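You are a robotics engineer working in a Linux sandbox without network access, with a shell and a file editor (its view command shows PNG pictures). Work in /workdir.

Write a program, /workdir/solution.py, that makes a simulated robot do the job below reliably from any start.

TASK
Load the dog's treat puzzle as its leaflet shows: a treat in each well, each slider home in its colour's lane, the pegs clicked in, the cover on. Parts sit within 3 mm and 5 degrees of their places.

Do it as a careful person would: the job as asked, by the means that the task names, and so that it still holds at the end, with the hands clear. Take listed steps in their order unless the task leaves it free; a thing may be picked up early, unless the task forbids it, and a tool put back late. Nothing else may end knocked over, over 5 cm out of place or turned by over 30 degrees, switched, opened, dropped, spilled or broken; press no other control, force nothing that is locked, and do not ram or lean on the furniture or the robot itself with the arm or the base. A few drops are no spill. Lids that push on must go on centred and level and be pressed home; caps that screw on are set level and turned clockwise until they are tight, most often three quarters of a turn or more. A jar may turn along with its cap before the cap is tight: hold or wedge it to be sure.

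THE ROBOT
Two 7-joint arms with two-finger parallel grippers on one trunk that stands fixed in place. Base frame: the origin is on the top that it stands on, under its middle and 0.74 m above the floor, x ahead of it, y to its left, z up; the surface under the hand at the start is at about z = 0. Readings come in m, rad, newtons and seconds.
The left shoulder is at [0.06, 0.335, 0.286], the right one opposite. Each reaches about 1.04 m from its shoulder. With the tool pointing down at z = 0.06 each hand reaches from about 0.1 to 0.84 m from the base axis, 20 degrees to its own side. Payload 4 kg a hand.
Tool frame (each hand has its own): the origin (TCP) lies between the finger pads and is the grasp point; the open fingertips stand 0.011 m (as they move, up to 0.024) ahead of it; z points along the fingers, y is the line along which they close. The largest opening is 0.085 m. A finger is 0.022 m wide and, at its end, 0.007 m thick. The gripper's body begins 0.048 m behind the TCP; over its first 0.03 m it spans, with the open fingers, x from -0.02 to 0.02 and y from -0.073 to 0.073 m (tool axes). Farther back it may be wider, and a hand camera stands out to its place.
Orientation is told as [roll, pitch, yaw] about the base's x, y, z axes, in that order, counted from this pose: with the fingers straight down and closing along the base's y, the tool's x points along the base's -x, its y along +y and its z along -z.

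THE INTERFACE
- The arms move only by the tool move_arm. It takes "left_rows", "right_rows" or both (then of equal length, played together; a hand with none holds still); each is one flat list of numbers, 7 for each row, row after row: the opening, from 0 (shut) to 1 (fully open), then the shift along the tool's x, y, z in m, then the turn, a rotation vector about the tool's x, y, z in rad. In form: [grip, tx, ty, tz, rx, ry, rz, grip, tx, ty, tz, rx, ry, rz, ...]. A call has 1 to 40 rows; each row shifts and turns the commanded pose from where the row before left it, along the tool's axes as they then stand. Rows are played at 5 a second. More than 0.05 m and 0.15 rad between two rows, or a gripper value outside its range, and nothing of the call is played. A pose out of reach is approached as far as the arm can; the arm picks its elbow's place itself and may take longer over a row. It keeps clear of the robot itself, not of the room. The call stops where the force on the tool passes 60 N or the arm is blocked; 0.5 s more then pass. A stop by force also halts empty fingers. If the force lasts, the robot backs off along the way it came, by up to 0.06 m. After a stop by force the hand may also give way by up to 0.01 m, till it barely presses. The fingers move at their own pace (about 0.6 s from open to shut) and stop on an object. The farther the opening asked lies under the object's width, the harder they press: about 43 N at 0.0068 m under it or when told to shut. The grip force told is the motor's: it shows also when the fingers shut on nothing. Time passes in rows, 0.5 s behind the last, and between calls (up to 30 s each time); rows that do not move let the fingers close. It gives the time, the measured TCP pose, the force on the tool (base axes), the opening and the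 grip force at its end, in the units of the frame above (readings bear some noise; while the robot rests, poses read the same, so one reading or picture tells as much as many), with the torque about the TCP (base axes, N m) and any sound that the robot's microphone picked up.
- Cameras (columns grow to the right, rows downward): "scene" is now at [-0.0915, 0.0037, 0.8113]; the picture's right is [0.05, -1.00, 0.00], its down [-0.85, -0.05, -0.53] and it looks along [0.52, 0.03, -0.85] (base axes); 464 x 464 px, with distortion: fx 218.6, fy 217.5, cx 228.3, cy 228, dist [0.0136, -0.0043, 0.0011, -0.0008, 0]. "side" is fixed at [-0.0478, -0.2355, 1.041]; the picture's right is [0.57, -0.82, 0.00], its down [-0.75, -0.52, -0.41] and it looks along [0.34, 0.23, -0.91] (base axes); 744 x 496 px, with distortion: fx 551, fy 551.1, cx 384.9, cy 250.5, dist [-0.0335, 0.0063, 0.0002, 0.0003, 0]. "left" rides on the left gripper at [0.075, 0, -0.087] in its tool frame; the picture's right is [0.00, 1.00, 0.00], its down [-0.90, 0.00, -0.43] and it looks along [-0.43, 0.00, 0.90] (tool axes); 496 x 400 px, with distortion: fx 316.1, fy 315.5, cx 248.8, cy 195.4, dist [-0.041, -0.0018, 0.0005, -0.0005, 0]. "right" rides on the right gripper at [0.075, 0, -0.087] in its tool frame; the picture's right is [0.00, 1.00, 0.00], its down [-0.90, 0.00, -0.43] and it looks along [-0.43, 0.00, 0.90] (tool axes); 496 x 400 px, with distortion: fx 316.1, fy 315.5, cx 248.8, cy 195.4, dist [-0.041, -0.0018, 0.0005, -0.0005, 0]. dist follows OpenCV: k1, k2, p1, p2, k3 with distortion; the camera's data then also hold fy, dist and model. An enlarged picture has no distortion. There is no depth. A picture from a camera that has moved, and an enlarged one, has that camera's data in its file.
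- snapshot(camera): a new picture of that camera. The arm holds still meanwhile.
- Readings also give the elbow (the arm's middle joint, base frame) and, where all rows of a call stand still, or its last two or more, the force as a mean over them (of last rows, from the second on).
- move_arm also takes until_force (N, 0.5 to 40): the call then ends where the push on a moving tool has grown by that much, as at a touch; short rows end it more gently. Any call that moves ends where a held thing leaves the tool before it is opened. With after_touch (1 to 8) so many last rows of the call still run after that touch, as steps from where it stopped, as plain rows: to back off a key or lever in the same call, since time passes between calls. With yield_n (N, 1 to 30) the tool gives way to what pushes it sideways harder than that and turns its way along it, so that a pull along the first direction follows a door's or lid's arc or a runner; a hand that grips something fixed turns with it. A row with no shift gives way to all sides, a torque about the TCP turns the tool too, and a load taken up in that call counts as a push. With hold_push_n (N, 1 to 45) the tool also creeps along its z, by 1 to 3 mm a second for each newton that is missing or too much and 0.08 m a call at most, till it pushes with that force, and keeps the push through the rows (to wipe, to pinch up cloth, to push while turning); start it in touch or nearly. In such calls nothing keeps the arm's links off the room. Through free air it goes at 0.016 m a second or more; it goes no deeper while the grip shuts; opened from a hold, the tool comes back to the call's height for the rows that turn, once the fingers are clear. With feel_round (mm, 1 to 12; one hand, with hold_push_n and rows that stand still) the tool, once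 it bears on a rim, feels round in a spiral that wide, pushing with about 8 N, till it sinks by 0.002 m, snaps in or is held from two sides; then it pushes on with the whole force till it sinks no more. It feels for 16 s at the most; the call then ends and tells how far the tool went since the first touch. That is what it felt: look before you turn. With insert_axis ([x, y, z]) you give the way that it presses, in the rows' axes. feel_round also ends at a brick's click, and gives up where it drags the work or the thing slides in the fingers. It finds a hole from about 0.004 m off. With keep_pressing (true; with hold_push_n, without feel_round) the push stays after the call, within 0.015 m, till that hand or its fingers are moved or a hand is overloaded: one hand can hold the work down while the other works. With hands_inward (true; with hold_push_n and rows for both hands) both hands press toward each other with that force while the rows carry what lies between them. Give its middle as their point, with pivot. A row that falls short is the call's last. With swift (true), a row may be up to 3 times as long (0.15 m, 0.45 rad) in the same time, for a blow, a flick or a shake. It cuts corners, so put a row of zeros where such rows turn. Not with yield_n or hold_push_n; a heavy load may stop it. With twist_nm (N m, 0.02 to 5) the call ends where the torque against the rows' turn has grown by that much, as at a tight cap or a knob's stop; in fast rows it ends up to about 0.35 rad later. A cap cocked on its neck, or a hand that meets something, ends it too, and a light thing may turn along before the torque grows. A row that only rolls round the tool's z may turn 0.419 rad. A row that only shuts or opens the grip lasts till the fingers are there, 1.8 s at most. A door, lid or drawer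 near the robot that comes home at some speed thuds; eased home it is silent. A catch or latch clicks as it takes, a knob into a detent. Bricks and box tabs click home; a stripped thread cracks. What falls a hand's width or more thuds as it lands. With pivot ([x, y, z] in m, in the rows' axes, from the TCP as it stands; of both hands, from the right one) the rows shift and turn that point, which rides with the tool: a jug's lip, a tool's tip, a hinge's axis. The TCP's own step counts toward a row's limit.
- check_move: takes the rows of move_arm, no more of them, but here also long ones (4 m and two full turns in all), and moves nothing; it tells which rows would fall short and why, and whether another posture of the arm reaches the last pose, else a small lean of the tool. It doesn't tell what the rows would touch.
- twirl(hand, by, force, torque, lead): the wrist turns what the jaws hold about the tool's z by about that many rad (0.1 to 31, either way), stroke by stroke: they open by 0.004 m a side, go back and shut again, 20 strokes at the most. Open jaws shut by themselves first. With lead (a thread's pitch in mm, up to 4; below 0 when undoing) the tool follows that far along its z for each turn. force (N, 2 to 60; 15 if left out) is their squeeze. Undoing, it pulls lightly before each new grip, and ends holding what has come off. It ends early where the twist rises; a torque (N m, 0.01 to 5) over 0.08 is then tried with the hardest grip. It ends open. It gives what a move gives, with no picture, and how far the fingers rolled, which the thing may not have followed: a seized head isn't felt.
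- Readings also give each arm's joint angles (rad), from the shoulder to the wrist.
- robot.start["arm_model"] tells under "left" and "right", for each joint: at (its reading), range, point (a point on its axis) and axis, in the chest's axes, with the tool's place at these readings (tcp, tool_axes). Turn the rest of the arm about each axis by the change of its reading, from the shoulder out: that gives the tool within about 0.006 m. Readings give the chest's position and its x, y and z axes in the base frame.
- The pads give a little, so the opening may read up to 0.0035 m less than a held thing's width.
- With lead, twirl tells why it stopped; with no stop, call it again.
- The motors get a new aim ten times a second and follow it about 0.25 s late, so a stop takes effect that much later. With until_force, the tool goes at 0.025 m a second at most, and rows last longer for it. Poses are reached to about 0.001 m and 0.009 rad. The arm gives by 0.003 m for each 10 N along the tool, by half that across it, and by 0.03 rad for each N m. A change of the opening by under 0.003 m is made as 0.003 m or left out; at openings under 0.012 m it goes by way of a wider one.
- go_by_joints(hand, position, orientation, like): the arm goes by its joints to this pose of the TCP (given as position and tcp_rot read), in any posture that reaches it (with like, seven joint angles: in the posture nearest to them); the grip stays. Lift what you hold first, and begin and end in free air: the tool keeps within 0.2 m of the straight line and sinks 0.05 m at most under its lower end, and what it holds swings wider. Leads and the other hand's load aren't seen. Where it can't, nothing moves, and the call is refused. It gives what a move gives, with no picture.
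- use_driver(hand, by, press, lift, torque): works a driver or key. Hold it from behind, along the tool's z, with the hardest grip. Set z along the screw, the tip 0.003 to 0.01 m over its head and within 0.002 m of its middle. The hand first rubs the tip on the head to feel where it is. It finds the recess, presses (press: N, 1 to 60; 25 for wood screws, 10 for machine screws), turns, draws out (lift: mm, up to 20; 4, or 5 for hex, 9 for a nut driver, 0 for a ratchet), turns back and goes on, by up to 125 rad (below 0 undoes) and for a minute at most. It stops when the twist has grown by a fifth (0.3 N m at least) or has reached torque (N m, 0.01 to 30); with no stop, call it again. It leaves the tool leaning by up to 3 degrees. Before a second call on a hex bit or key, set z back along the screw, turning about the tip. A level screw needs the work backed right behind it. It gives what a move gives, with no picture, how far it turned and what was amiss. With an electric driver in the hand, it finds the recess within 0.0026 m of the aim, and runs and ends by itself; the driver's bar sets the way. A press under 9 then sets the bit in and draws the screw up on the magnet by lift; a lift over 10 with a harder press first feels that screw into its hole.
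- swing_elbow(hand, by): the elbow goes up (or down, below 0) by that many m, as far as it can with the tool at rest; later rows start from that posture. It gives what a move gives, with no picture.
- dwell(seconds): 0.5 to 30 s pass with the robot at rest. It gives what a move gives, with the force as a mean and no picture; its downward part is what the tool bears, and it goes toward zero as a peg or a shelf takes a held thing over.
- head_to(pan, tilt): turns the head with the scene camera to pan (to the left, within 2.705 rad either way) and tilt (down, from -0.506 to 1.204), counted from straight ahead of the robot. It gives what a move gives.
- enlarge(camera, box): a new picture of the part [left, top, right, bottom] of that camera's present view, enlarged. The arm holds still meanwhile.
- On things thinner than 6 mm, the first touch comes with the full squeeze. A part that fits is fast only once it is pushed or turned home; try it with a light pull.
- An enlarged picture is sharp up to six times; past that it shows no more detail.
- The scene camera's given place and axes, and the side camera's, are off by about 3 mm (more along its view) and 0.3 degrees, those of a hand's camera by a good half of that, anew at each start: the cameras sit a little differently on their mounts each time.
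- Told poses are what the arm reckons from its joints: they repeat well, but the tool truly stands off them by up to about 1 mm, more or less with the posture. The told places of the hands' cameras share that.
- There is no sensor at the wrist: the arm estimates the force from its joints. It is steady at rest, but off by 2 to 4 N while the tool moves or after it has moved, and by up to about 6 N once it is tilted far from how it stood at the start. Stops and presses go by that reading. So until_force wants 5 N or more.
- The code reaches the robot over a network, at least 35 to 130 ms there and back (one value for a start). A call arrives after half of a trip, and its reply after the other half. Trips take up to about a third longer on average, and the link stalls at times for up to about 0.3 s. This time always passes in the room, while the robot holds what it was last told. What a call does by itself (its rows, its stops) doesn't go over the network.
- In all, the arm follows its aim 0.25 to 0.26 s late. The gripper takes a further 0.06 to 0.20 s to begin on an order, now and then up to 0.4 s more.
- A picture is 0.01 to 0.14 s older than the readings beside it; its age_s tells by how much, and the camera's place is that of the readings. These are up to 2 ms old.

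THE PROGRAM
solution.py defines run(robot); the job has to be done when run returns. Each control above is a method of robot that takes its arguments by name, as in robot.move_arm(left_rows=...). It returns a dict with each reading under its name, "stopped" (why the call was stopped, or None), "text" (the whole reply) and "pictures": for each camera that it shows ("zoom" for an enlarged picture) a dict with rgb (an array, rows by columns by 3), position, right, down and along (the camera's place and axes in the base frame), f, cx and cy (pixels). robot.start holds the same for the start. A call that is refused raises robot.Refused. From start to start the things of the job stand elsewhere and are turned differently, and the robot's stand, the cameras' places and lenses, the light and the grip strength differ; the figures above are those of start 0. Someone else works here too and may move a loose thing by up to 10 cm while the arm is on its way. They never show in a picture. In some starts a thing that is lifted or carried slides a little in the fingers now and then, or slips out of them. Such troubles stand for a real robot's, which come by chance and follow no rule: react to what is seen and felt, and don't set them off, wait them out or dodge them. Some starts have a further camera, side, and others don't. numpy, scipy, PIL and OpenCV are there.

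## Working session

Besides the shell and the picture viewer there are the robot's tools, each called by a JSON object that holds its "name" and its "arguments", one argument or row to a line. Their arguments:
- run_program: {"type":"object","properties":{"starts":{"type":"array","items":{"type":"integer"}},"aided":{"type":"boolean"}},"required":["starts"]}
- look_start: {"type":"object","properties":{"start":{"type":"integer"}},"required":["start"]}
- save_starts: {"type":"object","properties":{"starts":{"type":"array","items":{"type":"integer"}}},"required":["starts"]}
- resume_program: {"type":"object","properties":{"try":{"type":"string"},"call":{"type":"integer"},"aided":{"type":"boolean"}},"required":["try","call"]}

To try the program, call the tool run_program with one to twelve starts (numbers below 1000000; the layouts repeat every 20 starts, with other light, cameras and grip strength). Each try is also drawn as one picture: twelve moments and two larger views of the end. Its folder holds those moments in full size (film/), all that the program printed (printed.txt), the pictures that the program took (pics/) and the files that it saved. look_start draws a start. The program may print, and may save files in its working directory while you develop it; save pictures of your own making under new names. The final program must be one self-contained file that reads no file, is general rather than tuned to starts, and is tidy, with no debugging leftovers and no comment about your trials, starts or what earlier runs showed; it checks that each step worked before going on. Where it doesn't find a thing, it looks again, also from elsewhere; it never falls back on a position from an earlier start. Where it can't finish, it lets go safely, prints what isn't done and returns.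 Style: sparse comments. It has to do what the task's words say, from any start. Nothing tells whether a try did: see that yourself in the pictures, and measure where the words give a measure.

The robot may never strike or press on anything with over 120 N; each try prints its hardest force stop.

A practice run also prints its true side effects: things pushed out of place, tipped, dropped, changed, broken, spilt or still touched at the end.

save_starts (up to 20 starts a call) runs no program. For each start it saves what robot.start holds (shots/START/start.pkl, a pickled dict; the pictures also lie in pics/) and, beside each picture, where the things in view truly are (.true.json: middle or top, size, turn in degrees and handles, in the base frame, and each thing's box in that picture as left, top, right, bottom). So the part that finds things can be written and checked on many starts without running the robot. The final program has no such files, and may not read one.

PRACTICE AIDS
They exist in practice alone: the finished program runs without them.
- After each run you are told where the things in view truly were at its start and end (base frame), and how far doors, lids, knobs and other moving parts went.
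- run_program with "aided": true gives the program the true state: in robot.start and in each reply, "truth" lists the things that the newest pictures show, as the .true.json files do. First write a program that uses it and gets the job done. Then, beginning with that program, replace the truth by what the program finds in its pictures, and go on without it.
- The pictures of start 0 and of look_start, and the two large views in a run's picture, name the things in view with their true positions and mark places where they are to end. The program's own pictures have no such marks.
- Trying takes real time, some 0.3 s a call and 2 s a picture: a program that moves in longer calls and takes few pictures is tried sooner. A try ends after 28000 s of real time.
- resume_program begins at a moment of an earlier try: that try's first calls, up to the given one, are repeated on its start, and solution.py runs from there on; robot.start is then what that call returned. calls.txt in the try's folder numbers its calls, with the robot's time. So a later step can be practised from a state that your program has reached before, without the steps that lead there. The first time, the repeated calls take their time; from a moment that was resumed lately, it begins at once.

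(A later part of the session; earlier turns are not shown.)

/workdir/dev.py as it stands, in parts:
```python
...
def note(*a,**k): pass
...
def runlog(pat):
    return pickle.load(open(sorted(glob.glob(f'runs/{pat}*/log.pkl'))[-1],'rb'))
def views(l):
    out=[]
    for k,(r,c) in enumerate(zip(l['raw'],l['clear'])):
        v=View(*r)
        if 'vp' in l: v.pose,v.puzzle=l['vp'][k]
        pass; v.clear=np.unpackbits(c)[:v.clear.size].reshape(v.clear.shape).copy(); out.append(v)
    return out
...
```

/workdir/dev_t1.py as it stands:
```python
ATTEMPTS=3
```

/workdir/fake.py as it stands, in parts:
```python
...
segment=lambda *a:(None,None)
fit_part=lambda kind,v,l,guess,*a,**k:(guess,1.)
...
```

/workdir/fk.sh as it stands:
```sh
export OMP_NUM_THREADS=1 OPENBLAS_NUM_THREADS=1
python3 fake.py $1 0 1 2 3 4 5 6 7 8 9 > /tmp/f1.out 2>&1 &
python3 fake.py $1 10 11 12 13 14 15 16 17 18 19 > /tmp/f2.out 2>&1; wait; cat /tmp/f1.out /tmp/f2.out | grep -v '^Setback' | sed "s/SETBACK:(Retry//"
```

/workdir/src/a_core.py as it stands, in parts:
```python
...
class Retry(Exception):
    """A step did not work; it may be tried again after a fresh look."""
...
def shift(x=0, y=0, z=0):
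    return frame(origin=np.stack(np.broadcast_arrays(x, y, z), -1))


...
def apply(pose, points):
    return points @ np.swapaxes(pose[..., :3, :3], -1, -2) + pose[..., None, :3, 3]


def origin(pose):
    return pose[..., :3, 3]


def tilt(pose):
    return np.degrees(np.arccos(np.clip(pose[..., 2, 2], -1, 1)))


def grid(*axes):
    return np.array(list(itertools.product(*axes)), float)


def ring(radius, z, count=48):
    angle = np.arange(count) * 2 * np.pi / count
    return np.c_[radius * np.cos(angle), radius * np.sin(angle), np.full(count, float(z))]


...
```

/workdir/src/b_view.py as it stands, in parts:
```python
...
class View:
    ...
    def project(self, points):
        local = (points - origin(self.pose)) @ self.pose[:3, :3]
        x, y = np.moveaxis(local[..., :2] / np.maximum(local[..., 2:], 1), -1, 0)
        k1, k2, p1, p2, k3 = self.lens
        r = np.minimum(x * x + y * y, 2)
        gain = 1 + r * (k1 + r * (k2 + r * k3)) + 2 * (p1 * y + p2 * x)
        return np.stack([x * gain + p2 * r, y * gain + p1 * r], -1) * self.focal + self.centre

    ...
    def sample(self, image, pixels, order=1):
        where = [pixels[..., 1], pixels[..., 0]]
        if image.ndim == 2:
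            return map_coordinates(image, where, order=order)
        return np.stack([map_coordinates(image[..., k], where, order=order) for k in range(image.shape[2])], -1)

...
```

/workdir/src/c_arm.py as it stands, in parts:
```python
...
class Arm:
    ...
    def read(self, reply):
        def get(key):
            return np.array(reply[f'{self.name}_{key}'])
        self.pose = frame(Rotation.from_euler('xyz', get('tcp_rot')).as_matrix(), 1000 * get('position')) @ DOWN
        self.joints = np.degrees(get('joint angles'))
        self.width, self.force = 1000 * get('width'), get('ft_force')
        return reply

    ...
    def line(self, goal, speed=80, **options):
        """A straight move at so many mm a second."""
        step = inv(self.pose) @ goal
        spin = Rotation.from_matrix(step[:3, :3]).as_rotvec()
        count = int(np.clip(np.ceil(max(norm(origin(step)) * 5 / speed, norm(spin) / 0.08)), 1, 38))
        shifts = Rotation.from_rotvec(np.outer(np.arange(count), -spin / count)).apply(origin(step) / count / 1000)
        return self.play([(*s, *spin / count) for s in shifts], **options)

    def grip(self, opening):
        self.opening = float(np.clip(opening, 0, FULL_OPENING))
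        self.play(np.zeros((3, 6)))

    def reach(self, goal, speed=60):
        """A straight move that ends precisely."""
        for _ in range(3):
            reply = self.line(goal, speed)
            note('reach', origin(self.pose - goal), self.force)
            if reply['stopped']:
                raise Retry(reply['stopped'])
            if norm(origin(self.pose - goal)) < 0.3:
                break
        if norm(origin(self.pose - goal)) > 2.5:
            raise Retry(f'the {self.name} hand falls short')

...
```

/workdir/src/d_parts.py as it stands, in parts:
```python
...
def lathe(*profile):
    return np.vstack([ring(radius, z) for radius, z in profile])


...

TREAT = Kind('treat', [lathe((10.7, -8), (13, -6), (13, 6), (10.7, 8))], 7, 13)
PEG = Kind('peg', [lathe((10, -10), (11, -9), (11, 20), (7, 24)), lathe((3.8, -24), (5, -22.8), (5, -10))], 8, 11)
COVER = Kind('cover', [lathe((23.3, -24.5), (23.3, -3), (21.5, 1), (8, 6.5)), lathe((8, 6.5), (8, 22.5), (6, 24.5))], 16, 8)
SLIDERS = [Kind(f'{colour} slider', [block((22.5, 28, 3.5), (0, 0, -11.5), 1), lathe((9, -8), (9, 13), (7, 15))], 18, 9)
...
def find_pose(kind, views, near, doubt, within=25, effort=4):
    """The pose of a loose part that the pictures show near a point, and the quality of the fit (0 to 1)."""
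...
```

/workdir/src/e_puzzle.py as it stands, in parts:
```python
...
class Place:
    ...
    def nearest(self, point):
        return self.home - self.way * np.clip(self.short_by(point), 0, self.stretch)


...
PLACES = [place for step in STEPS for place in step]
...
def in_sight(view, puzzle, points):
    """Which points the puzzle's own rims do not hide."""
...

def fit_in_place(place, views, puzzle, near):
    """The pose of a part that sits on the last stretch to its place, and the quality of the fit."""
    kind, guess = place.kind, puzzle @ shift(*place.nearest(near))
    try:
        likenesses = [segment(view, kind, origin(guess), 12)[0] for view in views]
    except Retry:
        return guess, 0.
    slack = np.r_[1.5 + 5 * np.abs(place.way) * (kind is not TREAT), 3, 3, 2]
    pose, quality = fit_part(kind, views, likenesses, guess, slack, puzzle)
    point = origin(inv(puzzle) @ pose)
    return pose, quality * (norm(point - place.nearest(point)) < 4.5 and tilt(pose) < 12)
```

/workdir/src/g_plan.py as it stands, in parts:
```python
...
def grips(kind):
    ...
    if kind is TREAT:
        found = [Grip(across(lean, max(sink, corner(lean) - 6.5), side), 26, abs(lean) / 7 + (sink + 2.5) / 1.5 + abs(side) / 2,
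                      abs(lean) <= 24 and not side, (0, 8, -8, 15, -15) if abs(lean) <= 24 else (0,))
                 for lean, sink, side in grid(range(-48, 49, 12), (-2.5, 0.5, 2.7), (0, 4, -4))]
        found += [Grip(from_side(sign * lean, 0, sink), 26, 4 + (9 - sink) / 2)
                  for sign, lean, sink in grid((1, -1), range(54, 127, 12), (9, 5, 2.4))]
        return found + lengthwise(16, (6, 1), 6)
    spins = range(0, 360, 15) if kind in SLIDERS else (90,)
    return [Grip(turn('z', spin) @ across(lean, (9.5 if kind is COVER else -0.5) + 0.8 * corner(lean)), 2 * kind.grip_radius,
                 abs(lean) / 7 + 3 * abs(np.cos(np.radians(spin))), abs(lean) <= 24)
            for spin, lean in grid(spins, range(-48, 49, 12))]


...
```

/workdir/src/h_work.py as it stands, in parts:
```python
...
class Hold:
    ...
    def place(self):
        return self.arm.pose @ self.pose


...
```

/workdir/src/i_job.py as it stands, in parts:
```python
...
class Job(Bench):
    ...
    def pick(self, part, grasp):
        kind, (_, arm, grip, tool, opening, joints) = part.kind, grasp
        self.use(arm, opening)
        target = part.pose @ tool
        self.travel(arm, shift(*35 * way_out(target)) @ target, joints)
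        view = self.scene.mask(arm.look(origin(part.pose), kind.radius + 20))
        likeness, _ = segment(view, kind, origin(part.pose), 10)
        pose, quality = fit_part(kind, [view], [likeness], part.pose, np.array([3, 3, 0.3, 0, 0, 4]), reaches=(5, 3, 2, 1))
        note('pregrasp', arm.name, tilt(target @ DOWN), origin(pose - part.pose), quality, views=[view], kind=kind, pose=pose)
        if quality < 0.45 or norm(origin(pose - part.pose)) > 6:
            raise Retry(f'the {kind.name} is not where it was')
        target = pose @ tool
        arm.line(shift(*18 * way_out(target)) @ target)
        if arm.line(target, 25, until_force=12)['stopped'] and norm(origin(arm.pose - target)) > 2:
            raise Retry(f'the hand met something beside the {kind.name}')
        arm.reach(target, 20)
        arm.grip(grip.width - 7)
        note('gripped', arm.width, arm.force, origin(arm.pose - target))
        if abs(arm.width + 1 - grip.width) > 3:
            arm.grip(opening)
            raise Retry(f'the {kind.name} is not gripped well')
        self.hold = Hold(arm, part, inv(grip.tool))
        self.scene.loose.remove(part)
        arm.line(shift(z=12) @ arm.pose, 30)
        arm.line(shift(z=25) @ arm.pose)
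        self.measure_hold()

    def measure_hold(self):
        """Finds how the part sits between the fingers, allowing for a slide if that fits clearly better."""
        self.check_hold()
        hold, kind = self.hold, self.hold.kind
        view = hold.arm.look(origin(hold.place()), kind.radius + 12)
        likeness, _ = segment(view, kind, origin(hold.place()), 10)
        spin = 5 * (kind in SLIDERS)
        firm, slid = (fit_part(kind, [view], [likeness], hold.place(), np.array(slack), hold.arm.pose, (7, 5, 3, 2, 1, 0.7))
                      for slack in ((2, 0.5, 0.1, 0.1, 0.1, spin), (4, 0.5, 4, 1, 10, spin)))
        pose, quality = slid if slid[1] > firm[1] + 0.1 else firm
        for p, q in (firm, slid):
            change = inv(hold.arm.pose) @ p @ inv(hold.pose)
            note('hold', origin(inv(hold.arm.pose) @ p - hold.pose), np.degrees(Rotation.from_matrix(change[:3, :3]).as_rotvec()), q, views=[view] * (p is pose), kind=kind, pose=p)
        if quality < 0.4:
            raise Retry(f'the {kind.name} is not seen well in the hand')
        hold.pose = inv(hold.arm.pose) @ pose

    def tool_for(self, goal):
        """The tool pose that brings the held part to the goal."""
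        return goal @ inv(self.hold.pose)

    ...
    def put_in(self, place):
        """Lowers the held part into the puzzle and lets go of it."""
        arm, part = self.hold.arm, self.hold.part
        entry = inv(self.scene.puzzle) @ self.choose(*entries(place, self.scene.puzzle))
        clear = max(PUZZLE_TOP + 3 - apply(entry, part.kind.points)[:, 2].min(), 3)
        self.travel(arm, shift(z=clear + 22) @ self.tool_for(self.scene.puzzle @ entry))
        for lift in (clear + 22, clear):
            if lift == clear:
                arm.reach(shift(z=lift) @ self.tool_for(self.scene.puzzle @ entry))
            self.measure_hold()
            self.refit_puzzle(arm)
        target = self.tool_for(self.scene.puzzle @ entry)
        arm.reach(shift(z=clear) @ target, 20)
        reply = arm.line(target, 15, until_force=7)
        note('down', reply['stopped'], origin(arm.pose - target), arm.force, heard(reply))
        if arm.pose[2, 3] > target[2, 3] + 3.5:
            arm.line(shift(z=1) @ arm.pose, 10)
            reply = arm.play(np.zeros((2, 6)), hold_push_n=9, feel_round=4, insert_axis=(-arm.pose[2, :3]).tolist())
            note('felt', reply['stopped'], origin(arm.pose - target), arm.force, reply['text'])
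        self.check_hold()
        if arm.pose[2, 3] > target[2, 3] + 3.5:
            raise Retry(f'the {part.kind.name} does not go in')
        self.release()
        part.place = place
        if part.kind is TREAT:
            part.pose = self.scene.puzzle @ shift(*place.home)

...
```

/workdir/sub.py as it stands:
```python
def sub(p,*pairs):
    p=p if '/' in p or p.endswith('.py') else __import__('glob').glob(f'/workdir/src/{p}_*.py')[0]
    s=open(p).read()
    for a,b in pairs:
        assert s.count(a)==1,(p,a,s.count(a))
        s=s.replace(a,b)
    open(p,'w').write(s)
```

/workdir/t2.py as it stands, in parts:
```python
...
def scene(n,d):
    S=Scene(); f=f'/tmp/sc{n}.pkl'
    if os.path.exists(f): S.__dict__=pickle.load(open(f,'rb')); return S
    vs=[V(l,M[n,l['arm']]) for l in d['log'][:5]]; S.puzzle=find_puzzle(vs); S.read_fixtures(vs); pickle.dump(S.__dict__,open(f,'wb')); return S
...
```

View /workdir/pics/m1.png

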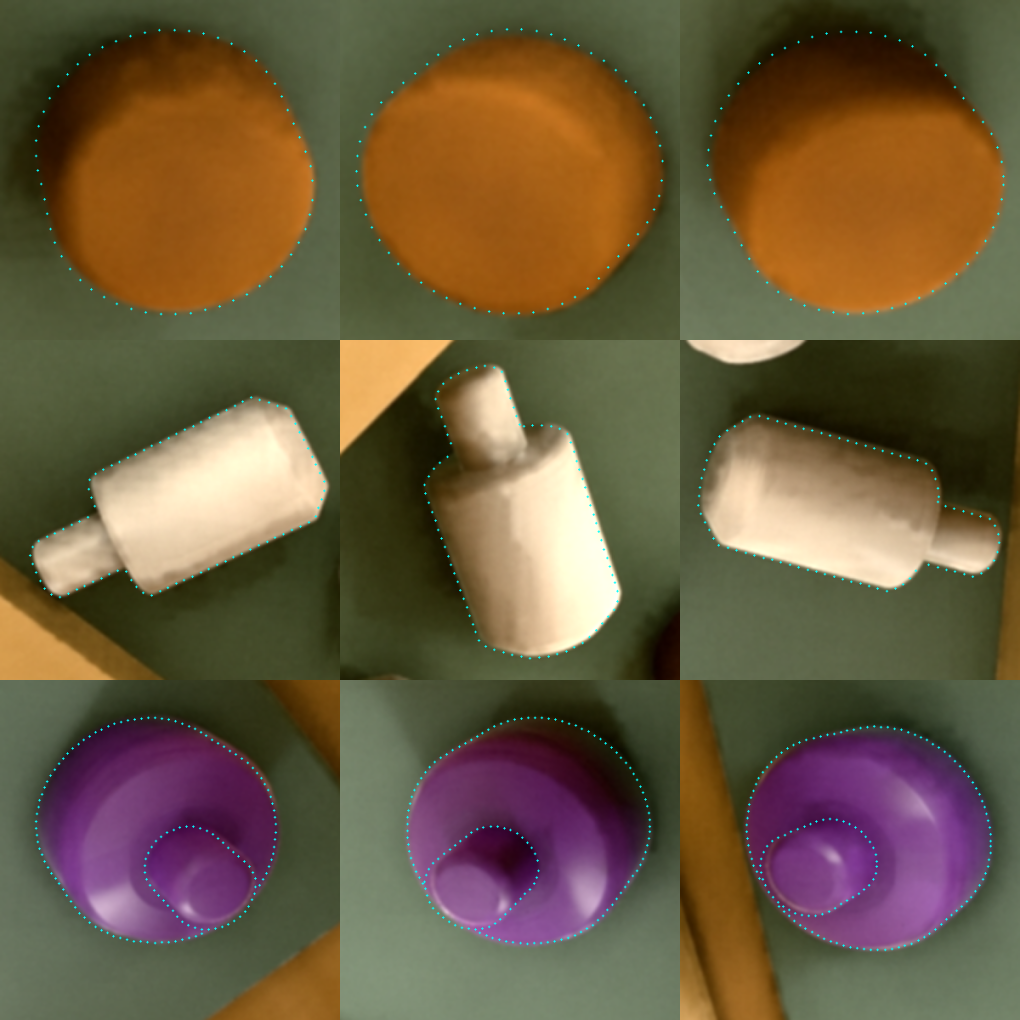

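```bash
cd /workdir && export OMP_NUM_THREADS=1 && python3 - <<'EOF'
from sub import sub
sub('d',("lathe((10.7, -8), (13, -6), (13, 6), (10.7, 8))","lathe((10.7, -8), (12.9, -5.6), (12.9, 5.6), (10.7, 8))"),
("[lathe((23.3, -24.5), (23.3, -3), (21.5, 1), (8, 6.5)), lathe((8, 6.5), (8, 22.5), (6, 24.5))]","[lathe((22.4, -24.5), (23.4, -23.3), (23.4, -3), (21.3, 3.5), (12, 7.5)), lathe((8, 7.5), (8, 22.5), (6, 24.5))]"))
s=open('src/e_puzzle.py').read()
s=s[:s.index('def fit_in_place')]+'''def fit_in_well(place, views, puzzle):
    """A treat that lies flat in a well shows as a bright, red disc with a dark gap around it."""
    shifts = grid(range(-4, 5), range(-4, 5), (0,))
    centres = shifts[norm(shifts, axis=1) < 4.5] + place.home

    def level(view, pattern):
        points = (centres[:, None] + pattern).reshape(-1, 3)
        shown = in_sight(view, puzzle, points).reshape(len(centres), -1)
        values = view.sample(np.log(view.rgb[..., 0] + 4) + 3 * view.redness, view.project(apply(puzzle, points)))
        return np.where(shown.sum(1) > 5, (values.reshape(shown.shape) * shown).sum(1) / (shown.sum(1) + 1e-9), np.nan)

    contrast = np.mean([np.nan_to_num(level(view, np.r_[ring(9, 8, 16), ring(4, 8, 6)]) - level(view, ring(14.2, 6, 32)))
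                        for view in views], 0)
    return puzzle @ shift(*centres[contrast.argmax()]), 0.25 + contrast.max()


def fit_in_place(place, views, puzzle, near):
    """The pose of a part that sits on the last stretch to its place, and the quality of the fit."""
    kind, guess = place.kind, puzzle @ shift(*place.nearest(near))
    if kind is TREAT:
        return fit_in_well(place, views, puzzle)
    try:
        likenesses = [segment(view, kind, origin(guess), 12)[0] for view in views]
    except Retry:
        return guess, 0.
    pose, quality = fit_part(kind, views, likenesses, guess, np.r_[1.5 + 5 * np.abs(place.way), 3, 3, 2], puzzle)
    point = origin(inv(puzzle) @ pose)
    return pose, quality * (norm(point - place.nearest(point)) < 3 and tilt(pose) < 12)
'''
open('src/e_puzzle.py','w').write(s)
sub('c',("""    def reach(self, goal, speed=60):
        \"\"\"A straight move that ends precisely.\"\"\"
        for _ in range(3):
            reply = self.line(goal, speed)
            note('reach', origin(self.pose - goal), self.force)
            if reply['stopped']:
                raise Retry(reply['stopped'])
            if norm(origin(self.pose - goal)) < 0.3:
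                break
        if norm""","""    def reach(self, goal, speed=60, within=0.6):
        \"\"\"A straight move that ends precisely.\"\"\"
        for _ in range(3):
            if norm(origin(self.pose - goal)) > within and self.line(goal, speed)['stopped']:
                raise Retry(f'the {self.name} hand met something')
        if norm"""))
sub('i',("        arm.reach(target, 20)\n        arm.grip(grip","        arm.reach(target, 20, 1)\n        arm.grip(grip"),
("arm.reach(shift(z=lift) @ self.tool_for(self.scene.puzzle @ entry))","arm.reach(shift(z=lift) @ self.tool_for(self.scene.puzzle @ entry), within=2)"),
("slid[1] > firm[1] + 0.1 else","slid[1] > firm[1] + 0.15 else"))
sub('g',("(9.5 if kind is COVER else -0.5)","(10.5 if kind is COVER else -0.5)"))
EOF
cat > t8.py <<'EOF'
from dev import *
for pat in ('010_start47','010_start42'):
    L=runlog(pat)
    for i,l in enumerate(L):
        if l['tag']=='inspect' and l['kind']=='cover' and i<30:
            vs=views(l); p,q=find_pose(COVER,vs,origin(l['pose']),lambda *a:0); print('cover',origin(p),q)
        if l['tag']=='inplace':
            pl=[p for p in PLACES if p.name in l['line']][0]; P=l['state']['puzzle']; p,q=fit_in_well(pl,views(l),P)
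            c=apply(inv(P),1000*np.array([t['centre'] for t in l['truth'] if 'dog' in t['name']]))-pl.home
            print(pl.name,origin(inv(P)@p)-pl.home,round(q,2),c[norm(c,axis=1)<25].round(1).tolist())
        if l['tag']=='hold' and l['raw'] and L[i-1]['tag'] in('gripped','hold') and any(x['tag']=='gripped' for x in L[i-2:i]):
            v=views(l)[0]; T=l['raw'][0][2]; H=l['state']['hold'][2]; lk=segment(v,TREAT,origin(T@H),10)[0]
            for sl in ((2,.5,.1,.1,.1,0),(4,.5,4,1,10,0)):
                p,q=fit_part(TREAT,[v],[lk],T@H,np.array(sl),T,(7,5,3,2,1,.7)); print('   hold',origin(inv(T)@p-H),round(tilt(inv(T@H)@p),1),round(q,2),end='')
            print()
EOF
python3 t8.py; bash fk.sh 0 | grep -v ' 11 11 '; ./mk.sh dev_t1.py
```

```text
cover [ 401.92 -156.03   35.25] 1.002475085634151
   hold [-0.8  -0.35 -0.01] 0.0 0.99   hold [-1.04 -0.35  0.82] 9.8 1.0
a treat in well 1 [ 2. -1.  0.] 1.21 [[3.6, 1.2, 0.0]]
   hold [0.7  1.06 0.02] 0.0 0.97   hold [0.01 1.04 1.44] 8.9 1.0
a treat in well 2 [-3.  0.  0.] 1.57 [[-3.4, 1.1, 0.0]]
   hold [-0.6  -0.27 -0.04] 0.0 0.96   hold [-1.29 -0.28  1.03] 7.2 1.0
   hold [0.25 0.34 0.01] 0.0 0.98   hold [-0.33  0.37  1.32] 8.8 1.0
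a treat in well 3 [-2. -0.  0.] 1.27 [[-3.5, -0.5, 0.0]]
a treat in well 3 [-2.  0.  0.] 1.31 [[-3.6, -0.4, 0.0]]
   hold [-0.78  1.32 -0.04] 0.0 0.94   hold [-0.41  1.32 -0.13] 9.4 1.0
a treat in well 3 [-3.  0.  0.] 0.89 [[0.5, 0.1, 16.0], [-3.5, -0.8, 0.0]]
a treat in well 4 [-2.  4.  0.] 0.27 []
a treat in well 3 [-2.  0.  0.] 0.83 [[0.4, 0.7, 16.0], [-3.6, -0.2, 0.0]]
a treat in well 4 [-2.  4.  0.] 0.3 []
   hold [0.1  1.04 0.01] 0.0 0.88   hold [-0.33  1.03  1.02] 7.2 0.89
a treat in well 3 [-2.  0.  0.] 0.58 [[1.4, -0.8, 16.0], [-3.6, -0.7, 0.0]]
cover [ 360.01 -442.28   35.05] 1.0065359589272853
   hold [-0.99  0.56 -0.01] 0.0 0.98   hold [-1.18  0.55  0.61] 8.0 0.99
a treat in well 1 [-1.  0.  0.] 1.38 [[-0.3, 0.2, 0.0]]
a treat in well 1 [ 0. -1.  0.] 1.26 [[-0.8, 0.1, 0.0]]
a treat in well 1 [-0.  0.  0.] 1.17 [[-1.1, -0.5, 0.0]]
a treat in well 1 [0. 0. 0.] 1.19 [[-1.1, -0.3, 0.0]]
a treat in well 1 [-1. -0.  0.] 1.44 [[-0.3, -0.4, 0.0]]
   hold [ 0.15 -0.73 -0.02] 0.0 0.99   hold [-0.24 -0.72  0.91] 7.9 1.0
a treat in well 2 [4. 0. 0.] 1.3 [[3.5, 0.1, 0.0]]
   hold [-0.26  0.89  0.  ] 0.0 0.99   hold [-0.98  0.88  1.39] 7.7 1.0
a treat in well 3 [3. 0. 0.] 1.72 [[3.7, 0.8, 0.0]]
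8 11 9 calls 263 deg 7496 cpu 15 t3 t2 t3 t9 r1 y0 b4 pinf/1 p1 pinf/3 p1 pinf ('no way to take the peg is found'),)
9 10 9 calls 239 deg 7667 cpu 14 t3 t3 t3 t7 r0 y6 b2 pinf/3 p3 p1 ('no peg is found'),)
10 11 9 calls 311 deg 8755 cpu 16 t5/3 t3 t2 t3 tinf/9 t3 rinf/1 r0 y3 b6 pinf/2 p1 pinf/6 p1 pinf ('no way to take the peg is found'),)
```

{"name": "run_program", "arguments": {
  "starts": [47,42],
  "aided": true
}}

```text
start 47: the program ran to its end; ended at 817 s after 396 calls; force stops 0; side effects: none; picture: runs/011_start47/film.png
truly, at the start (base frame, m): treat puzzle middle [0.397, 0.037, 0.019], turned -89.0 degrees; round dog treat middle [0.237, 0.386, 0.018], turned -17.0 degrees; round dog treat middle [0.311, 0.32, 0.018], turned 172.0 degrees; round dog treat middle [0.336, 0.247, 0.018], turned -16.0 degrees; round dog treat middle [0.284, 0.411, 0.018], turned -47.0 degrees; red slider middle [0.327, -0.25, 0.025], turned -47.0 degrees; yellow slider middle [0.244, -0.351, 0.022], turned 60.0 degrees; blue slider middle [0.397, -0.333, 0.025], turned 152.0 degrees; round cover middle [0.402, -0.155, 0.035], turned 108.0 degrees; locking peg middle [0.339, 0.386, 0.021], turned 112.0 degrees; locking peg middle [0.443, 0.355, 0.021], turned 47.0 degrees; locking peg middle [0.364, 0.334, 0.021], turned -17.0 degrees; oil lamp leaflet middle [0.619, -0.2, 0.133], turned -90.0 degrees; treat board middle [0.349, 0.315, 0.012], turned -86.0 degrees; treat puzzle leaflet middle [0.622, 0.286, 0.133], turned -90.0 degrees; slider board middle [0.345, -0.225, 0.005], turned -90.0 degrees
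truly, at the end (base frame, m): treat puzzle middle [0.397, 0.037, 0.019], turned -89.0 degrees; round dog treat middle [0.444, -0.055, 0.015], turned -23.0 degrees; round dog treat middle [0.439, 0.069, 0.015], turned -136.0 degrees; round dog treat middle [0.437, 0.13, 0.015], turned 60.0 degrees; round dog treat middle [0.438, 0.007, 0.015], turned -64.0 degrees; red slider middle [0.312, -0.174, 0.025], turned 149.0 degrees; yellow slider middle [0.244, -0.351, 0.022], turned 60.0 degrees; blue slider middle [0.397, -0.333, 0.025], turned 152.0 degrees; round cover middle [0.402, -0.155, 0.035], turned 108.0 degrees; locking peg middle [0.342, 0.386, 0.021], turned 18.0 degrees; locking peg middle [0.443, 0.356, 0.021], turned 134.0 degrees; locking peg middle [0.365, 0.338, 0.021], turned 74.0 degrees; treat board middle [0.349, 0.315, 0.012], turned -86.0 degrees; slider board middle [0.345, -0.225, 0.005], turned -90.0 degrees
Setback: no red slider is seen there
Setback: no red slider is seen there
Setback: no red slider is seen there
Not done: the red slider home, the yellow slider home, the blue slider home, the peg behind the red slider, the peg behind the yellow slider, the peg behind the blue slider, the cover on

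start 42: the program ran to its end; ended at 827 s after 399 calls; force stops 0; side effects: none; picture: runs/011_start42/film.png
truly, at the start (base frame, m): treat puzzle middle [0.315, -0.15, 0.019], turned -90.0 degrees; round dog treat middle [0.366, 0.128, 0.018], turned -152.0 degrees; round dog treat middle [0.228, 0.196, 0.018], turned 75.0 degrees; round dog treat middle [0.166, 0.074, 0.018], turned 37.0 degrees; round dog treat middle [0.349, 0.217, 0.018], turned 108.0 degrees; red slider middle [0.383, -0.526, 0.025], turned 39.0 degrees; yellow slider middle [0.303, -0.355, 0.025], turned -76.0 degrees; blue slider middle [0.22, -0.503, 0.025], turned -64.0 degrees; round cover middle [0.361, -0.443, 0.035], turned -111.0 degrees; locking peg middle [0.331, 0.08, 0.021], turned 100.0 degrees; locking peg middle [0.245, 0.057, 0.021], turned 52.0 degrees; locking peg middle [0.183, 0.025, 0.019], turned -37.0 degrees; oil lamp leaflet middle [0.569, -0.4, 0.133], turned -90.0 degrees; treat puzzle leaflet middle [0.541, 0.138, 0.133], turned -95.0 degrees; slider board middle [0.294, -0.461, 0.005], turned -79.0 degrees; treat board middle [0.255, 0.162, 0.012], turned -76.0 degrees
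truly, at the end (base frame, m): treat puzzle middle [0.315, -0.15, 0.019], turned -90.0 degrees; round dog treat middle [0.359, -0.119, 0.015], turned -74.0 degrees; round dog treat middle [0.36, -0.25, 0.015], turned -46.0 degrees; round dog treat middle [0.359, -0.057, 0.015], turned 16.0 degrees; round dog treat middle [0.359, -0.181, 0.015], turned -21.0 degrees; red slider middle [0.377, -0.604, 0.015], turned 120.0 degrees; yellow slider middle [0.303, -0.355, 0.025], turned -76.0 degrees; blue slider middle [0.22, -0.503, 0.025], turned -64.0 degrees; round cover middle [0.361, -0.443, 0.035], turned -111.0 degrees; locking peg middle [0.331, 0.08, 0.021], turned 100.0 degrees; locking peg middle [0.245, 0.057, 0.021], turned 52.0 degrees; locking peg middle [0.184, 0.025, 0.019], turned -36.0 degrees; slider board middle [0.294, -0.461, 0.005], turned -79.0 degrees; oil lamp leaflet middle [0.569, -0.4, 0.133], turned -90.0 degrees; treat board middle [0.255, 0.162, 0.012], turned -76.0 degrees; treat puzzle leaflet middle [0.541, 0.138, 0.133], turned -95.0 degrees
Setback: no red slider is seen there
Setback: no red slider is seen there
Setback: no red slider is seen there
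Not done: the red slider home, the yellow slider home, the blue slider home, the peg behind the red slider, the peg behind the yellow slider, the peg behind the blue slider, the cover on
```

```bash
cd /workdir && ls && wc -l src/*.py && cat mk.sh dev_t1.py dev_hooks.py sub.py dev.py
```

```text
__pycache__
all.txt
ba.pkl
ba.py
dev.py
dev_collect.py
dev_hooks.py
dev_t1.py
fake.py
fk.sh
fk2.py
geo.py
kin0.py
lib0.py
mk.sh
mont.py
mounts.pkl
pics
runs
shape.py
shots
solution.py
src
src_ctx3
start0
sub.py
t1.py
t2.out
t2.py
t3.out
t3.py
t4.py
t5.py
t6.py
t7.py
t8.py
   67 src/a_core.py
   78 src/b_view.py
  106 src/c_arm.py
  233 src/d_parts.py
  162 src/e_puzzle.py
  207 src/f_scene.py
  257 src/g_plan.py
  191 src/h_work.py
  250 src/i_job.py
 1551 total
#!/bin/bash
cd /workdir; cat src/*.py dev_hooks.py $1 > solution.py; python3 -m pyflakes solution.py 2>/dev/null | grep -v redefinition | head; python3 -m py_compile solution.py
ATTEMPTS=3


import pickle, time, traceback, re
LOG=[]; BENCH=[]; CALLS=[0,0.]; TRUTH=[None]
np.set_printoptions(suppress=True,linewidth=200,precision=2)
_View_init=View.__init__
def _init(self,picture,mount=np.eye(4),tool=None,width=0.):
    _View_init(self,picture,mount,tool,width); p=dict(picture); p['rgb']=np.asarray(p['rgb'],np.uint8); self.raw=(p,mount,tool,width)
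View.__init__=_init
def heard(reply): return ' '.join(re.findall(r'[^.\n]*(?:click|thud|sound|heard|crack)[^.\n]*',reply['text']))
def state():
    sc=BENCH[0].scene; h=BENCH[0].hold
    return dict(puzzle=sc.puzzle,boards=sc.boards,stands=sc.stands,leaflets=sc.leaflets,wall=sc.wall,filled=[PLACES.index(p) for p in sc.filled],
        loose=[(p.kind.name,p.pose,p.place and PLACES.index(p.place)) for p in sc.loose],
        arms=[dict(mount=a.mount,calibrated=a.calibrated,opening=a.opening,joints=a.joints,pose=a.pose,width=a.width) for a in BENCH[0].arms],hold=h and (h.arm.name,h.kind.name,h.pose,h.width))
def note(tag,*a,views=(),kind=None,pose=None):
    line=tag+' '+' '.join(f'{x:.2f}' if isinstance(x,float) else str(x) for x in a)
    open('notes.txt','a').write(f'{CALLS[0]} {CALLS[1]:.0f} {line}\n')
    if tag!='reach':
        LOG.append(dict(tag=tag,line=line,call=CALLS[0],raw=[v.raw for v in views],clear=[np.packbits(v.clear) for v in views],vp=[(v.pose,v.puzzle) for v in views],kind=kind and kind.name,pose=pose,state=state(),truth=TRUTH[0] if views else None))
class Spy:
    def __init__(self,robot): self.robot=robot; self.start=robot.start; self.Refused=robot.Refused
    def __getattr__(self,name):
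        def call(**k):
            r=getattr(self.robot,name)(**k); CALLS[0]+=1; CALLS[1]=r.get('clock',CALLS[1]); TRUTH[0]=r.get('truth',TRUTH[0])
            if heard(r) or r.get('stopped'): open('notes.txt','a').write(f'{CALLS[0]} {CALLS[1]:.0f} EVENT {name} {r.get("stopped")} {heard(r)}\n')
            return r
        return call
_Job_init=Job.__init__
def _jinit(self,robot): _Job_init(self,robot); BENCH.append(self)
Job.__init__=_jinit
_run=run
def run(robot):
    try: _run(Spy(robot))
    except Exception: note('CRASH',traceback.format_exc()); print(traceback.format_exc())
    pickle.dump(LOG,open('log.pkl','wb'))
def sub(p,*pairs):
    p=p if '/' in p or p.endswith('.py') else __import__('glob').glob(f'/workdir/src/{p}_*.py')[0]
    s=open(p).read()
    for a,b in pairs:
        assert s.count(a)==1,(p,a,s.count(a))
        s=s.replace(a,b)
    open(p,'w').write(s)
import glob,pickle,types,os,time
from PIL import Image
exec(''.join(open(f).read() for f in sorted(glob.glob('/workdir/src/*.py'))))
np.set_printoptions(suppress=True,linewidth=200,precision=2)
def note(*a,**k): pass
def logs(pat='runs/007_start*'):
    for f in sorted(glob.glob(pat+'/log.pkl')):
        yield f.split('start')[1].split('/')[0],pickle.load(open(f,'rb'))
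def V(l,mount=np.eye(4)): return View(l['pic'],mount,l['T'],l['w'])
def sheet(ims,cols,name='m1',scale=1):
    ims=[np.dstack([i]*3) if i.ndim==2 else i for i in ims]
    h=max(i.shape[0] for i in ims); w=max(i.shape[1] for i in ims); rows=-(-len(ims)//cols)
    o=np.zeros((rows*h,cols*w,3),np.uint8)
    for k,i in enumerate(ims): o[k//cols*h:k//cols*h+i.shape[0],k%cols*w:k%cols*w+i.shape[1]]=np.clip(i,0,255)
    if scale!=1: o=cv2.resize(o,None,fx=scale,fy=scale,interpolation=cv2.INTER_AREA if scale<1 else cv2.INTER_CUBIC)
    Image.fromarray(o).save(f'pics/{name}.png')
KINDS={k.name:k for k in (TREAT,PEG,COVER,*SLIDERS)}
def runlog(pat):
    return pickle.load(open(sorted(glob.glob(f'runs/{pat}*/log.pkl'))[-1],'rb'))
def views(l):
    out=[]
    for k,(r,c) in enumerate(zip(l['raw'],l['clear'])):
        v=View(*r)
        if 'vp' in l: v.pose,v.puzzle=l['vp'][k]
        pass; v.clear=np.unpackbits(c)[:v.clear.size].reshape(v.clear.shape).copy(); out.append(v)
    return out
def drawn(v,kind=None,pose=None,dim=True):
    im=np.clip(v.rgb,0,255).astype(np.uint8).copy()
    if dim: im[v.clear==0]=im[v.clear==0]//2+30
    if pose is not None:
        pts=apply(pose,outline(v,kind,pose)[0] if kind else EDGE_POINTS)
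        for u in v.project(pts): cv2.circle(im,tuple(np.round(u).astype(int)),1,(0,255,255),-1)
    return im
def show(pat,tags,cols=4,scale=0.7,sl=slice(None)):
    L=[l for l in runlog(pat) if any(l['line'].startswith(t) for t in tags)][sl]
    for l in L: print(l['line'])
    sheet([drawn(v,KINDS.get(l['kind']),l['pose']) for l in L for v in views(l)],cols,scale=scale)
def bench(l):
    """A Job with the state of a log entry, without a robot."""
    st=l['state']; start=pickle.load(open('shots/0/start.pkl','rb'))
    J=Job(types.SimpleNamespace(start=start,Refused=KeyError)); S=J.scene
    for k in ('puzzle','boards','stands','leaflets','wall'): setattr(S,k,st[k])
    S.draw_fixtures(); S.filled=[PLACES[k] for k in st['filled']]
    for n,p,pl in st['loose']:
        S.loose.append(Part(KINDS[n],p)); S.loose[-1].place=None if pl is None else PLACES[pl]
    for a,d in zip(J.arms,st['arms']): a.__dict__.update(d)
    if st['hold']:
        a=getattr(J,st['hold'][0]); J.hold=Hold(a,Part(KINDS[st['hold'][1]],a.pose@st['hold'][2]),st['hold'][2])
    return J
```

```bash
cd /workdir && cat src/a_core.py src/b_view.py src/c_arm.py
```

```text
"""Loads the dog's treat puzzle: treats, sliders, pegs, cover. Lengths are in mm, angles in degrees."""
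import collections
import contextlib
import copy
import itertools

import cv2
import numpy as np
from numpy.linalg import inv, norm
from scipy.ndimage import map_coordinates
from scipy.sparse.csgraph import dijkstra
from scipy.spatial.transform import Rotation


class Retry(Exception):
    """A step did not work; it may be tried again after a fresh look."""


# ---------------------------------------------------------------- frames

def frame(rotation=np.eye(3), origin=(0, 0, 0)):
    rotation, origin = np.asarray(rotation, float), np.asarray(origin, float)
    pose = np.zeros(np.broadcast_shapes(rotation.shape[:-2], origin.shape[:-1]) + (4, 4))
    pose[..., :3, :3], pose[..., :3, 3], pose[..., 3, 3] = rotation, origin, 1
    return pose


def shift(x=0, y=0, z=0):
    return frame(origin=np.stack(np.broadcast_arrays(x, y, z), -1))


def turn(axis, degrees):
    angle = np.radians(degrees)
    i, j = {'x': (1, 2), 'y': (2, 0), 'z': (0, 1)}[axis]
    pose = frame(origin=np.zeros(np.shape(angle) + (3,)))
    pose[..., i, i] = pose[..., j, j] = np.cos(angle)
    pose[..., j, i], pose[..., i, j] = np.sin(angle), -np.sin(angle)
    return pose


def nudge(step):
    """The frame of a shift (mm) and a rotation vector (degrees)."""
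    return frame(Rotation.from_rotvec(np.radians(step[3:6])).as_matrix(), step[:3])


def apply(pose, points):
    return points @ np.swapaxes(pose[..., :3, :3], -1, -2) + pose[..., None, :3, 3]


def origin(pose):
    return pose[..., :3, 3]


def tilt(pose):
    return np.degrees(np.arccos(np.clip(pose[..., 2, 2], -1, 1)))


def grid(*axes):
    return np.array(list(itertools.product(*axes)), float)


def ring(radius, z, count=48):
    angle = np.arange(count) * 2 * np.pi / count
    return np.c_[radius * np.cos(angle), radius * np.sin(angle), np.full(count, float(z))]


DOWN = np.diag([-1., 1., -1., 1.])


# ---------------------------------------------------------------- pictures

class View:
    """A picture with its camera; mount corrects the camera's told place."""

    def __init__(self, picture, mount=np.eye(4), tool=None, width=0.):
        left, _, right = np.linalg.svd(np.array([picture['right'], picture['down'], picture['along']]).T)
        self.told = frame(left @ right, 1000 * np.array(picture['position']))
        self.pose = self.told @ mount
        self.focal = np.array([picture['f'], picture.get('fy', picture['f'])])
        self.centre = np.array([picture['cx'], picture['cy']])
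        self.lens = np.array(picture.get('dist', np.zeros(5)), float)
        self.rgb = cv2.GaussianBlur(np.asarray(picture['rgb'], np.float32), (0, 0), 0.8)
        red, green, blue = np.moveaxis(np.log(self.rgb + 4), -1, 0)
        self.redness, self.warmth = red - green, green - blue
        self.hue, self.saturation, _ = np.moveaxis(cv2.cvtColor(self.rgb / 255, cv2.COLOR_RGB2HSV), -1, 0)
        self.clear, self.puzzle = np.ones(self.rgb.shape[:2], np.uint8), None
        if tool is not None:
            for piece in finger_pieces(width):
                self.hide(apply(tool, piece))

    def project(self, points):
        local = (points - origin(self.pose)) @ self.pose[:3, :3]
        x, y = np.moveaxis(local[..., :2] / np.maximum(local[..., 2:], 1), -1, 0)
        k1, k2, p1, p2, k3 = self.lens
        r = np.minimum(x * x + y * y, 2)
        gain = 1 + r * (k1 + r * (k2 + r * k3)) + 2 * (p1 * y + p2 * x)
        return np.stack([x * gain + p2 * r, y * gain + p1 * r], -1) * self.focal + self.centre

    def rays(self, pixels):
        flat = cv2.undistortPoints((np.reshape(pixels, (-1, 1, 2)) - self.centre) / self.focal, np.eye(3), self.lens)
        rays = np.c_[flat[:, 0], np.ones(len(flat))] @ self.pose[:3, :3].T
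        return rays / norm(rays, axis=1, keepdims=True)

    def locate(self, pixels, height):
        rays = self.rays(pixels)
        return origin(self.pose) + rays * ((height - self.pose[2, 3]) / rays[:, 2:])

    def scale(self, point):
        """Pixels per mm at that point."""
        return self.focal[0] / ((point - origin(self.pose)) @ self.pose[:3, 2])

    def silhouette(self, *pieces):
        mask = np.zeros_like(self.clear)
        for piece in pieces:
            hull = cv2.convexHull(np.clip(16 * self.project(piece), -1e6, 1e6).astype(np.int32))
            cv2.fillConvexPoly(mask, hull, 1, shift=4)
        return mask

    def hide(self, piece):
        depth = (piece - origin(self.pose)) @ self.pose[:3, 2] - 30
        ahead, behind = depth > 0, depth <= 0
        if ahead.any():
            share = depth[ahead, None] / (depth[ahead, None] - depth[behind])
            cut = piece[ahead, None] + share[..., None] * (piece[behind] - piece[ahead, None])
            self.clear[self.silhouette(np.r_[piece[ahead], cut.reshape(-1, 3)]) > 0] = 0

    def sample(self, image, pixels, order=1):
        where = [pixels[..., 1], pixels[..., 0]]
        if image.ndim == 2:
            return map_coordinates(image, where, order=order)
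        return np.stack([map_coordinates(image[..., k], where, order=order) for k in range(image.shape[2])], -1)

    def sees(self, pixels):
        return self.sample(self.clear, pixels, 0) > 0


def finger_pieces(width):
    tip, pieces = fingertip(width), []
    for side in (-1, 1):
        inner = width / 2 - 1
        pad = grid((-12.5, 12.5), (inner, inner + 11), (tip + 1.5, tip - 40))
        back = grid((-13, 13), (inner + 5, inner + 16), (tip - 5, tip - 40))
        link = grid((-21, 21), (inner, inner + 34), (tip - 42, -62))
        pieces += [piece * [1, side, 1] for piece in (pad, back, np.r_[link, back[back[:, 2] < tip - 30]])]
    return pieces


# ---------------------------------------------------------------- arms

UPPER_ARM, FOREARM, HAND = 420.8, 314.4, 309.5
JOINT_LOW = np.array([-120, -120, -170, 10, -160, -110, -158])
JOINT_HIGH = np.array([120, 120, 170, 142, 160, 110, 158])
FULL_OPENING = 85.


def fingertip(width):
    """How far the fingertips stand ahead of the TCP."""
    return np.sqrt(57 ** 2 - (width / 2 - 6) ** 2) - 32.7


class Arm:
    def __init__(self, robot, name):
        self.robot, self.name = robot, name
        self.side = 1 if name == 'left' else -1
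        self.shoulder = 1000 * np.array(robot.start['chest position']) + [60, 330 * self.side, 0]
        self.signs = np.array([-self.side, 1, self.side, 1, self.side, 1, self.side])
        self.opening = FULL_OPENING
        self.mount, self.calibrated = np.eye(4), False
        self.read(robot.start)
        self.camera = View(robot.start['pictures'][name])
        self.camera.pose = inv(self.pose) @ self.camera.told

    def read(self, reply):
        def get(key):
            return np.array(reply[f'{self.name}_{key}'])
        self.pose = frame(Rotation.from_euler('xyz', get('tcp_rot')).as_matrix(), 1000 * get('position')) @ DOWN
        self.joints = np.degrees(get('joint angles'))
        self.width, self.force = 1000 * get('width'), get('ft_force')
        return reply

    def forward(self, joints):
        """The elbow, the wrist and the tool's pose."""
        q = np.moveaxis(joints * self.signs, -1, 0)
        elbow = frame(origin=self.shoulder) @ turn('z', q[0]) @ turn('y', q[1]) @ shift(z=UPPER_ARM)
        wrist = elbow @ turn('z', q[2]) @ turn('y', q[3]) @ shift(z=FOREARM)
        tool = wrist @ turn('z', q[4]) @ turn('y', q[5]) @ turn('z', q[6] + 180) @ shift(z=HAND)
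        return origin(elbow), origin(wrist), tool

    def inverse(self, pose, near=None):
        """Joints with the elbow up that reach the pose; NaN where there are none."""
        x, y, z = np.moveaxis(origin(pose @ shift(z=-HAND)) - self.shoulder, -1, 0)
        reach = np.sqrt(x * x + y * y + z * z)
        bend = np.arccos(np.clip((reach ** 2 - UPPER_ARM ** 2 - FOREARM ** 2) / (2 * UPPER_ARM * FOREARM), -1, 1))
        lift = np.arccos(z / reach) - np.arctan2(FOREARM * np.sin(bend), UPPER_ARM + FOREARM * np.cos(bend))
        swing = np.arctan2(y, x)
        m = turn('y', -np.degrees(lift + bend)) @ turn('z', -np.degrees(swing)) @ pose
        first = np.degrees(np.stack([swing, lift, 0 * x, bend, np.arctan2(m[..., 1, 2], m[..., 0, 2]),
                                     np.arccos(np.clip(m[..., 2, 2], -1, 1)),
                                     np.arctan2(-m[..., 2, 1], m[..., 2, 0])], -1))
        both = np.stack([first, first * [1, 1, 1, 1, 1, -1, 1] + [0, 0, 0, 0, 180, 0, 180]]) * self.signs
        both = (both + 180) % 360 - 180
        cost = norm(both - (self.joints if near is None else near), axis=-1) + np.abs(both[..., 4])
        cost[((both < JOINT_LOW) | (both > JOINT_HIGH)).any(-1)] = np.inf
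        best = np.where((cost[0] <= cost[1])[..., None], both[0], both[1])
        return np.where(np.isfinite(cost.min(0))[..., None], best, np.nan)

    def swing(self, joints, pose):
        try:
            reply = self.read(self.robot.go_by_joints(
                hand=self.name, position=(origin(pose) / 1000).tolist(), like=np.radians(joints).tolist(),
                orientation=Rotation.from_matrix((pose @ DOWN)[:3, :3]).as_euler('xyz').tolist()))
        except self.robot.Refused as refusal:
            raise Retry(f'the {self.name} arm cannot go there: {refusal}')
        return reply

    def play(self, rows, **options):
        rows = [float(v) for row in rows for v in (self.opening / FULL_OPENING, *row)]
        return self.read(self.robot.move_arm(**{f'{self.name}_rows': rows}, **options))

    def line(self, goal, speed=80, **options):
        """A straight move at so many mm a second."""
        step = inv(self.pose) @ goal
        spin = Rotation.from_matrix(step[:3, :3]).as_rotvec()
        count = int(np.clip(np.ceil(max(norm(origin(step)) * 5 / speed, norm(spin) / 0.08)), 1, 38))
        shifts = Rotation.from_rotvec(np.outer(np.arange(count), -spin / count)).apply(origin(step) / count / 1000)
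        return self.play([(*s, *spin / count) for s in shifts], **options)

    def grip(self, opening):
        self.opening = float(np.clip(opening, 0, FULL_OPENING))
        self.play(np.zeros((3, 6)))

    def reach(self, goal, speed=60, within=0.6):
        """A straight move that ends precisely."""
        for _ in range(3):
            if norm(origin(self.pose - goal)) > within and self.line(goal, speed)['stopped']:
                raise Retry(f'the {self.name} hand met something')
        if norm(origin(self.pose - goal)) > 2.5:
            raise Retry(f'the {self.name} hand falls short')

    def look(self, point=None, half=50):
        """A picture from the hand: all of it, or enlarged to so many mm about a point."""
        if point is None:
            picture = self.robot.snapshot(camera=self.name)['pictures'][self.name]
        else:
            local = apply(inv(self.pose), np.array([point]))[0]
            size = np.array(self.camera.clear.shape[::-1])
            extent = size / 2 * np.clip(2 * half * self.camera.scale(local) / size[1], 1 / 6, 0.98)
            middle = np.clip(self.camera.project(local), extent, size - extent)
            box = np.r_[np.ceil(middle - extent), np.floor(middle + extent)].astype(int).tolist()
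            picture = self.robot.enlarge(camera=self.name, box=box)['pictures']['zoom']
        return View(picture, self.mount, self.pose, self.width)
```

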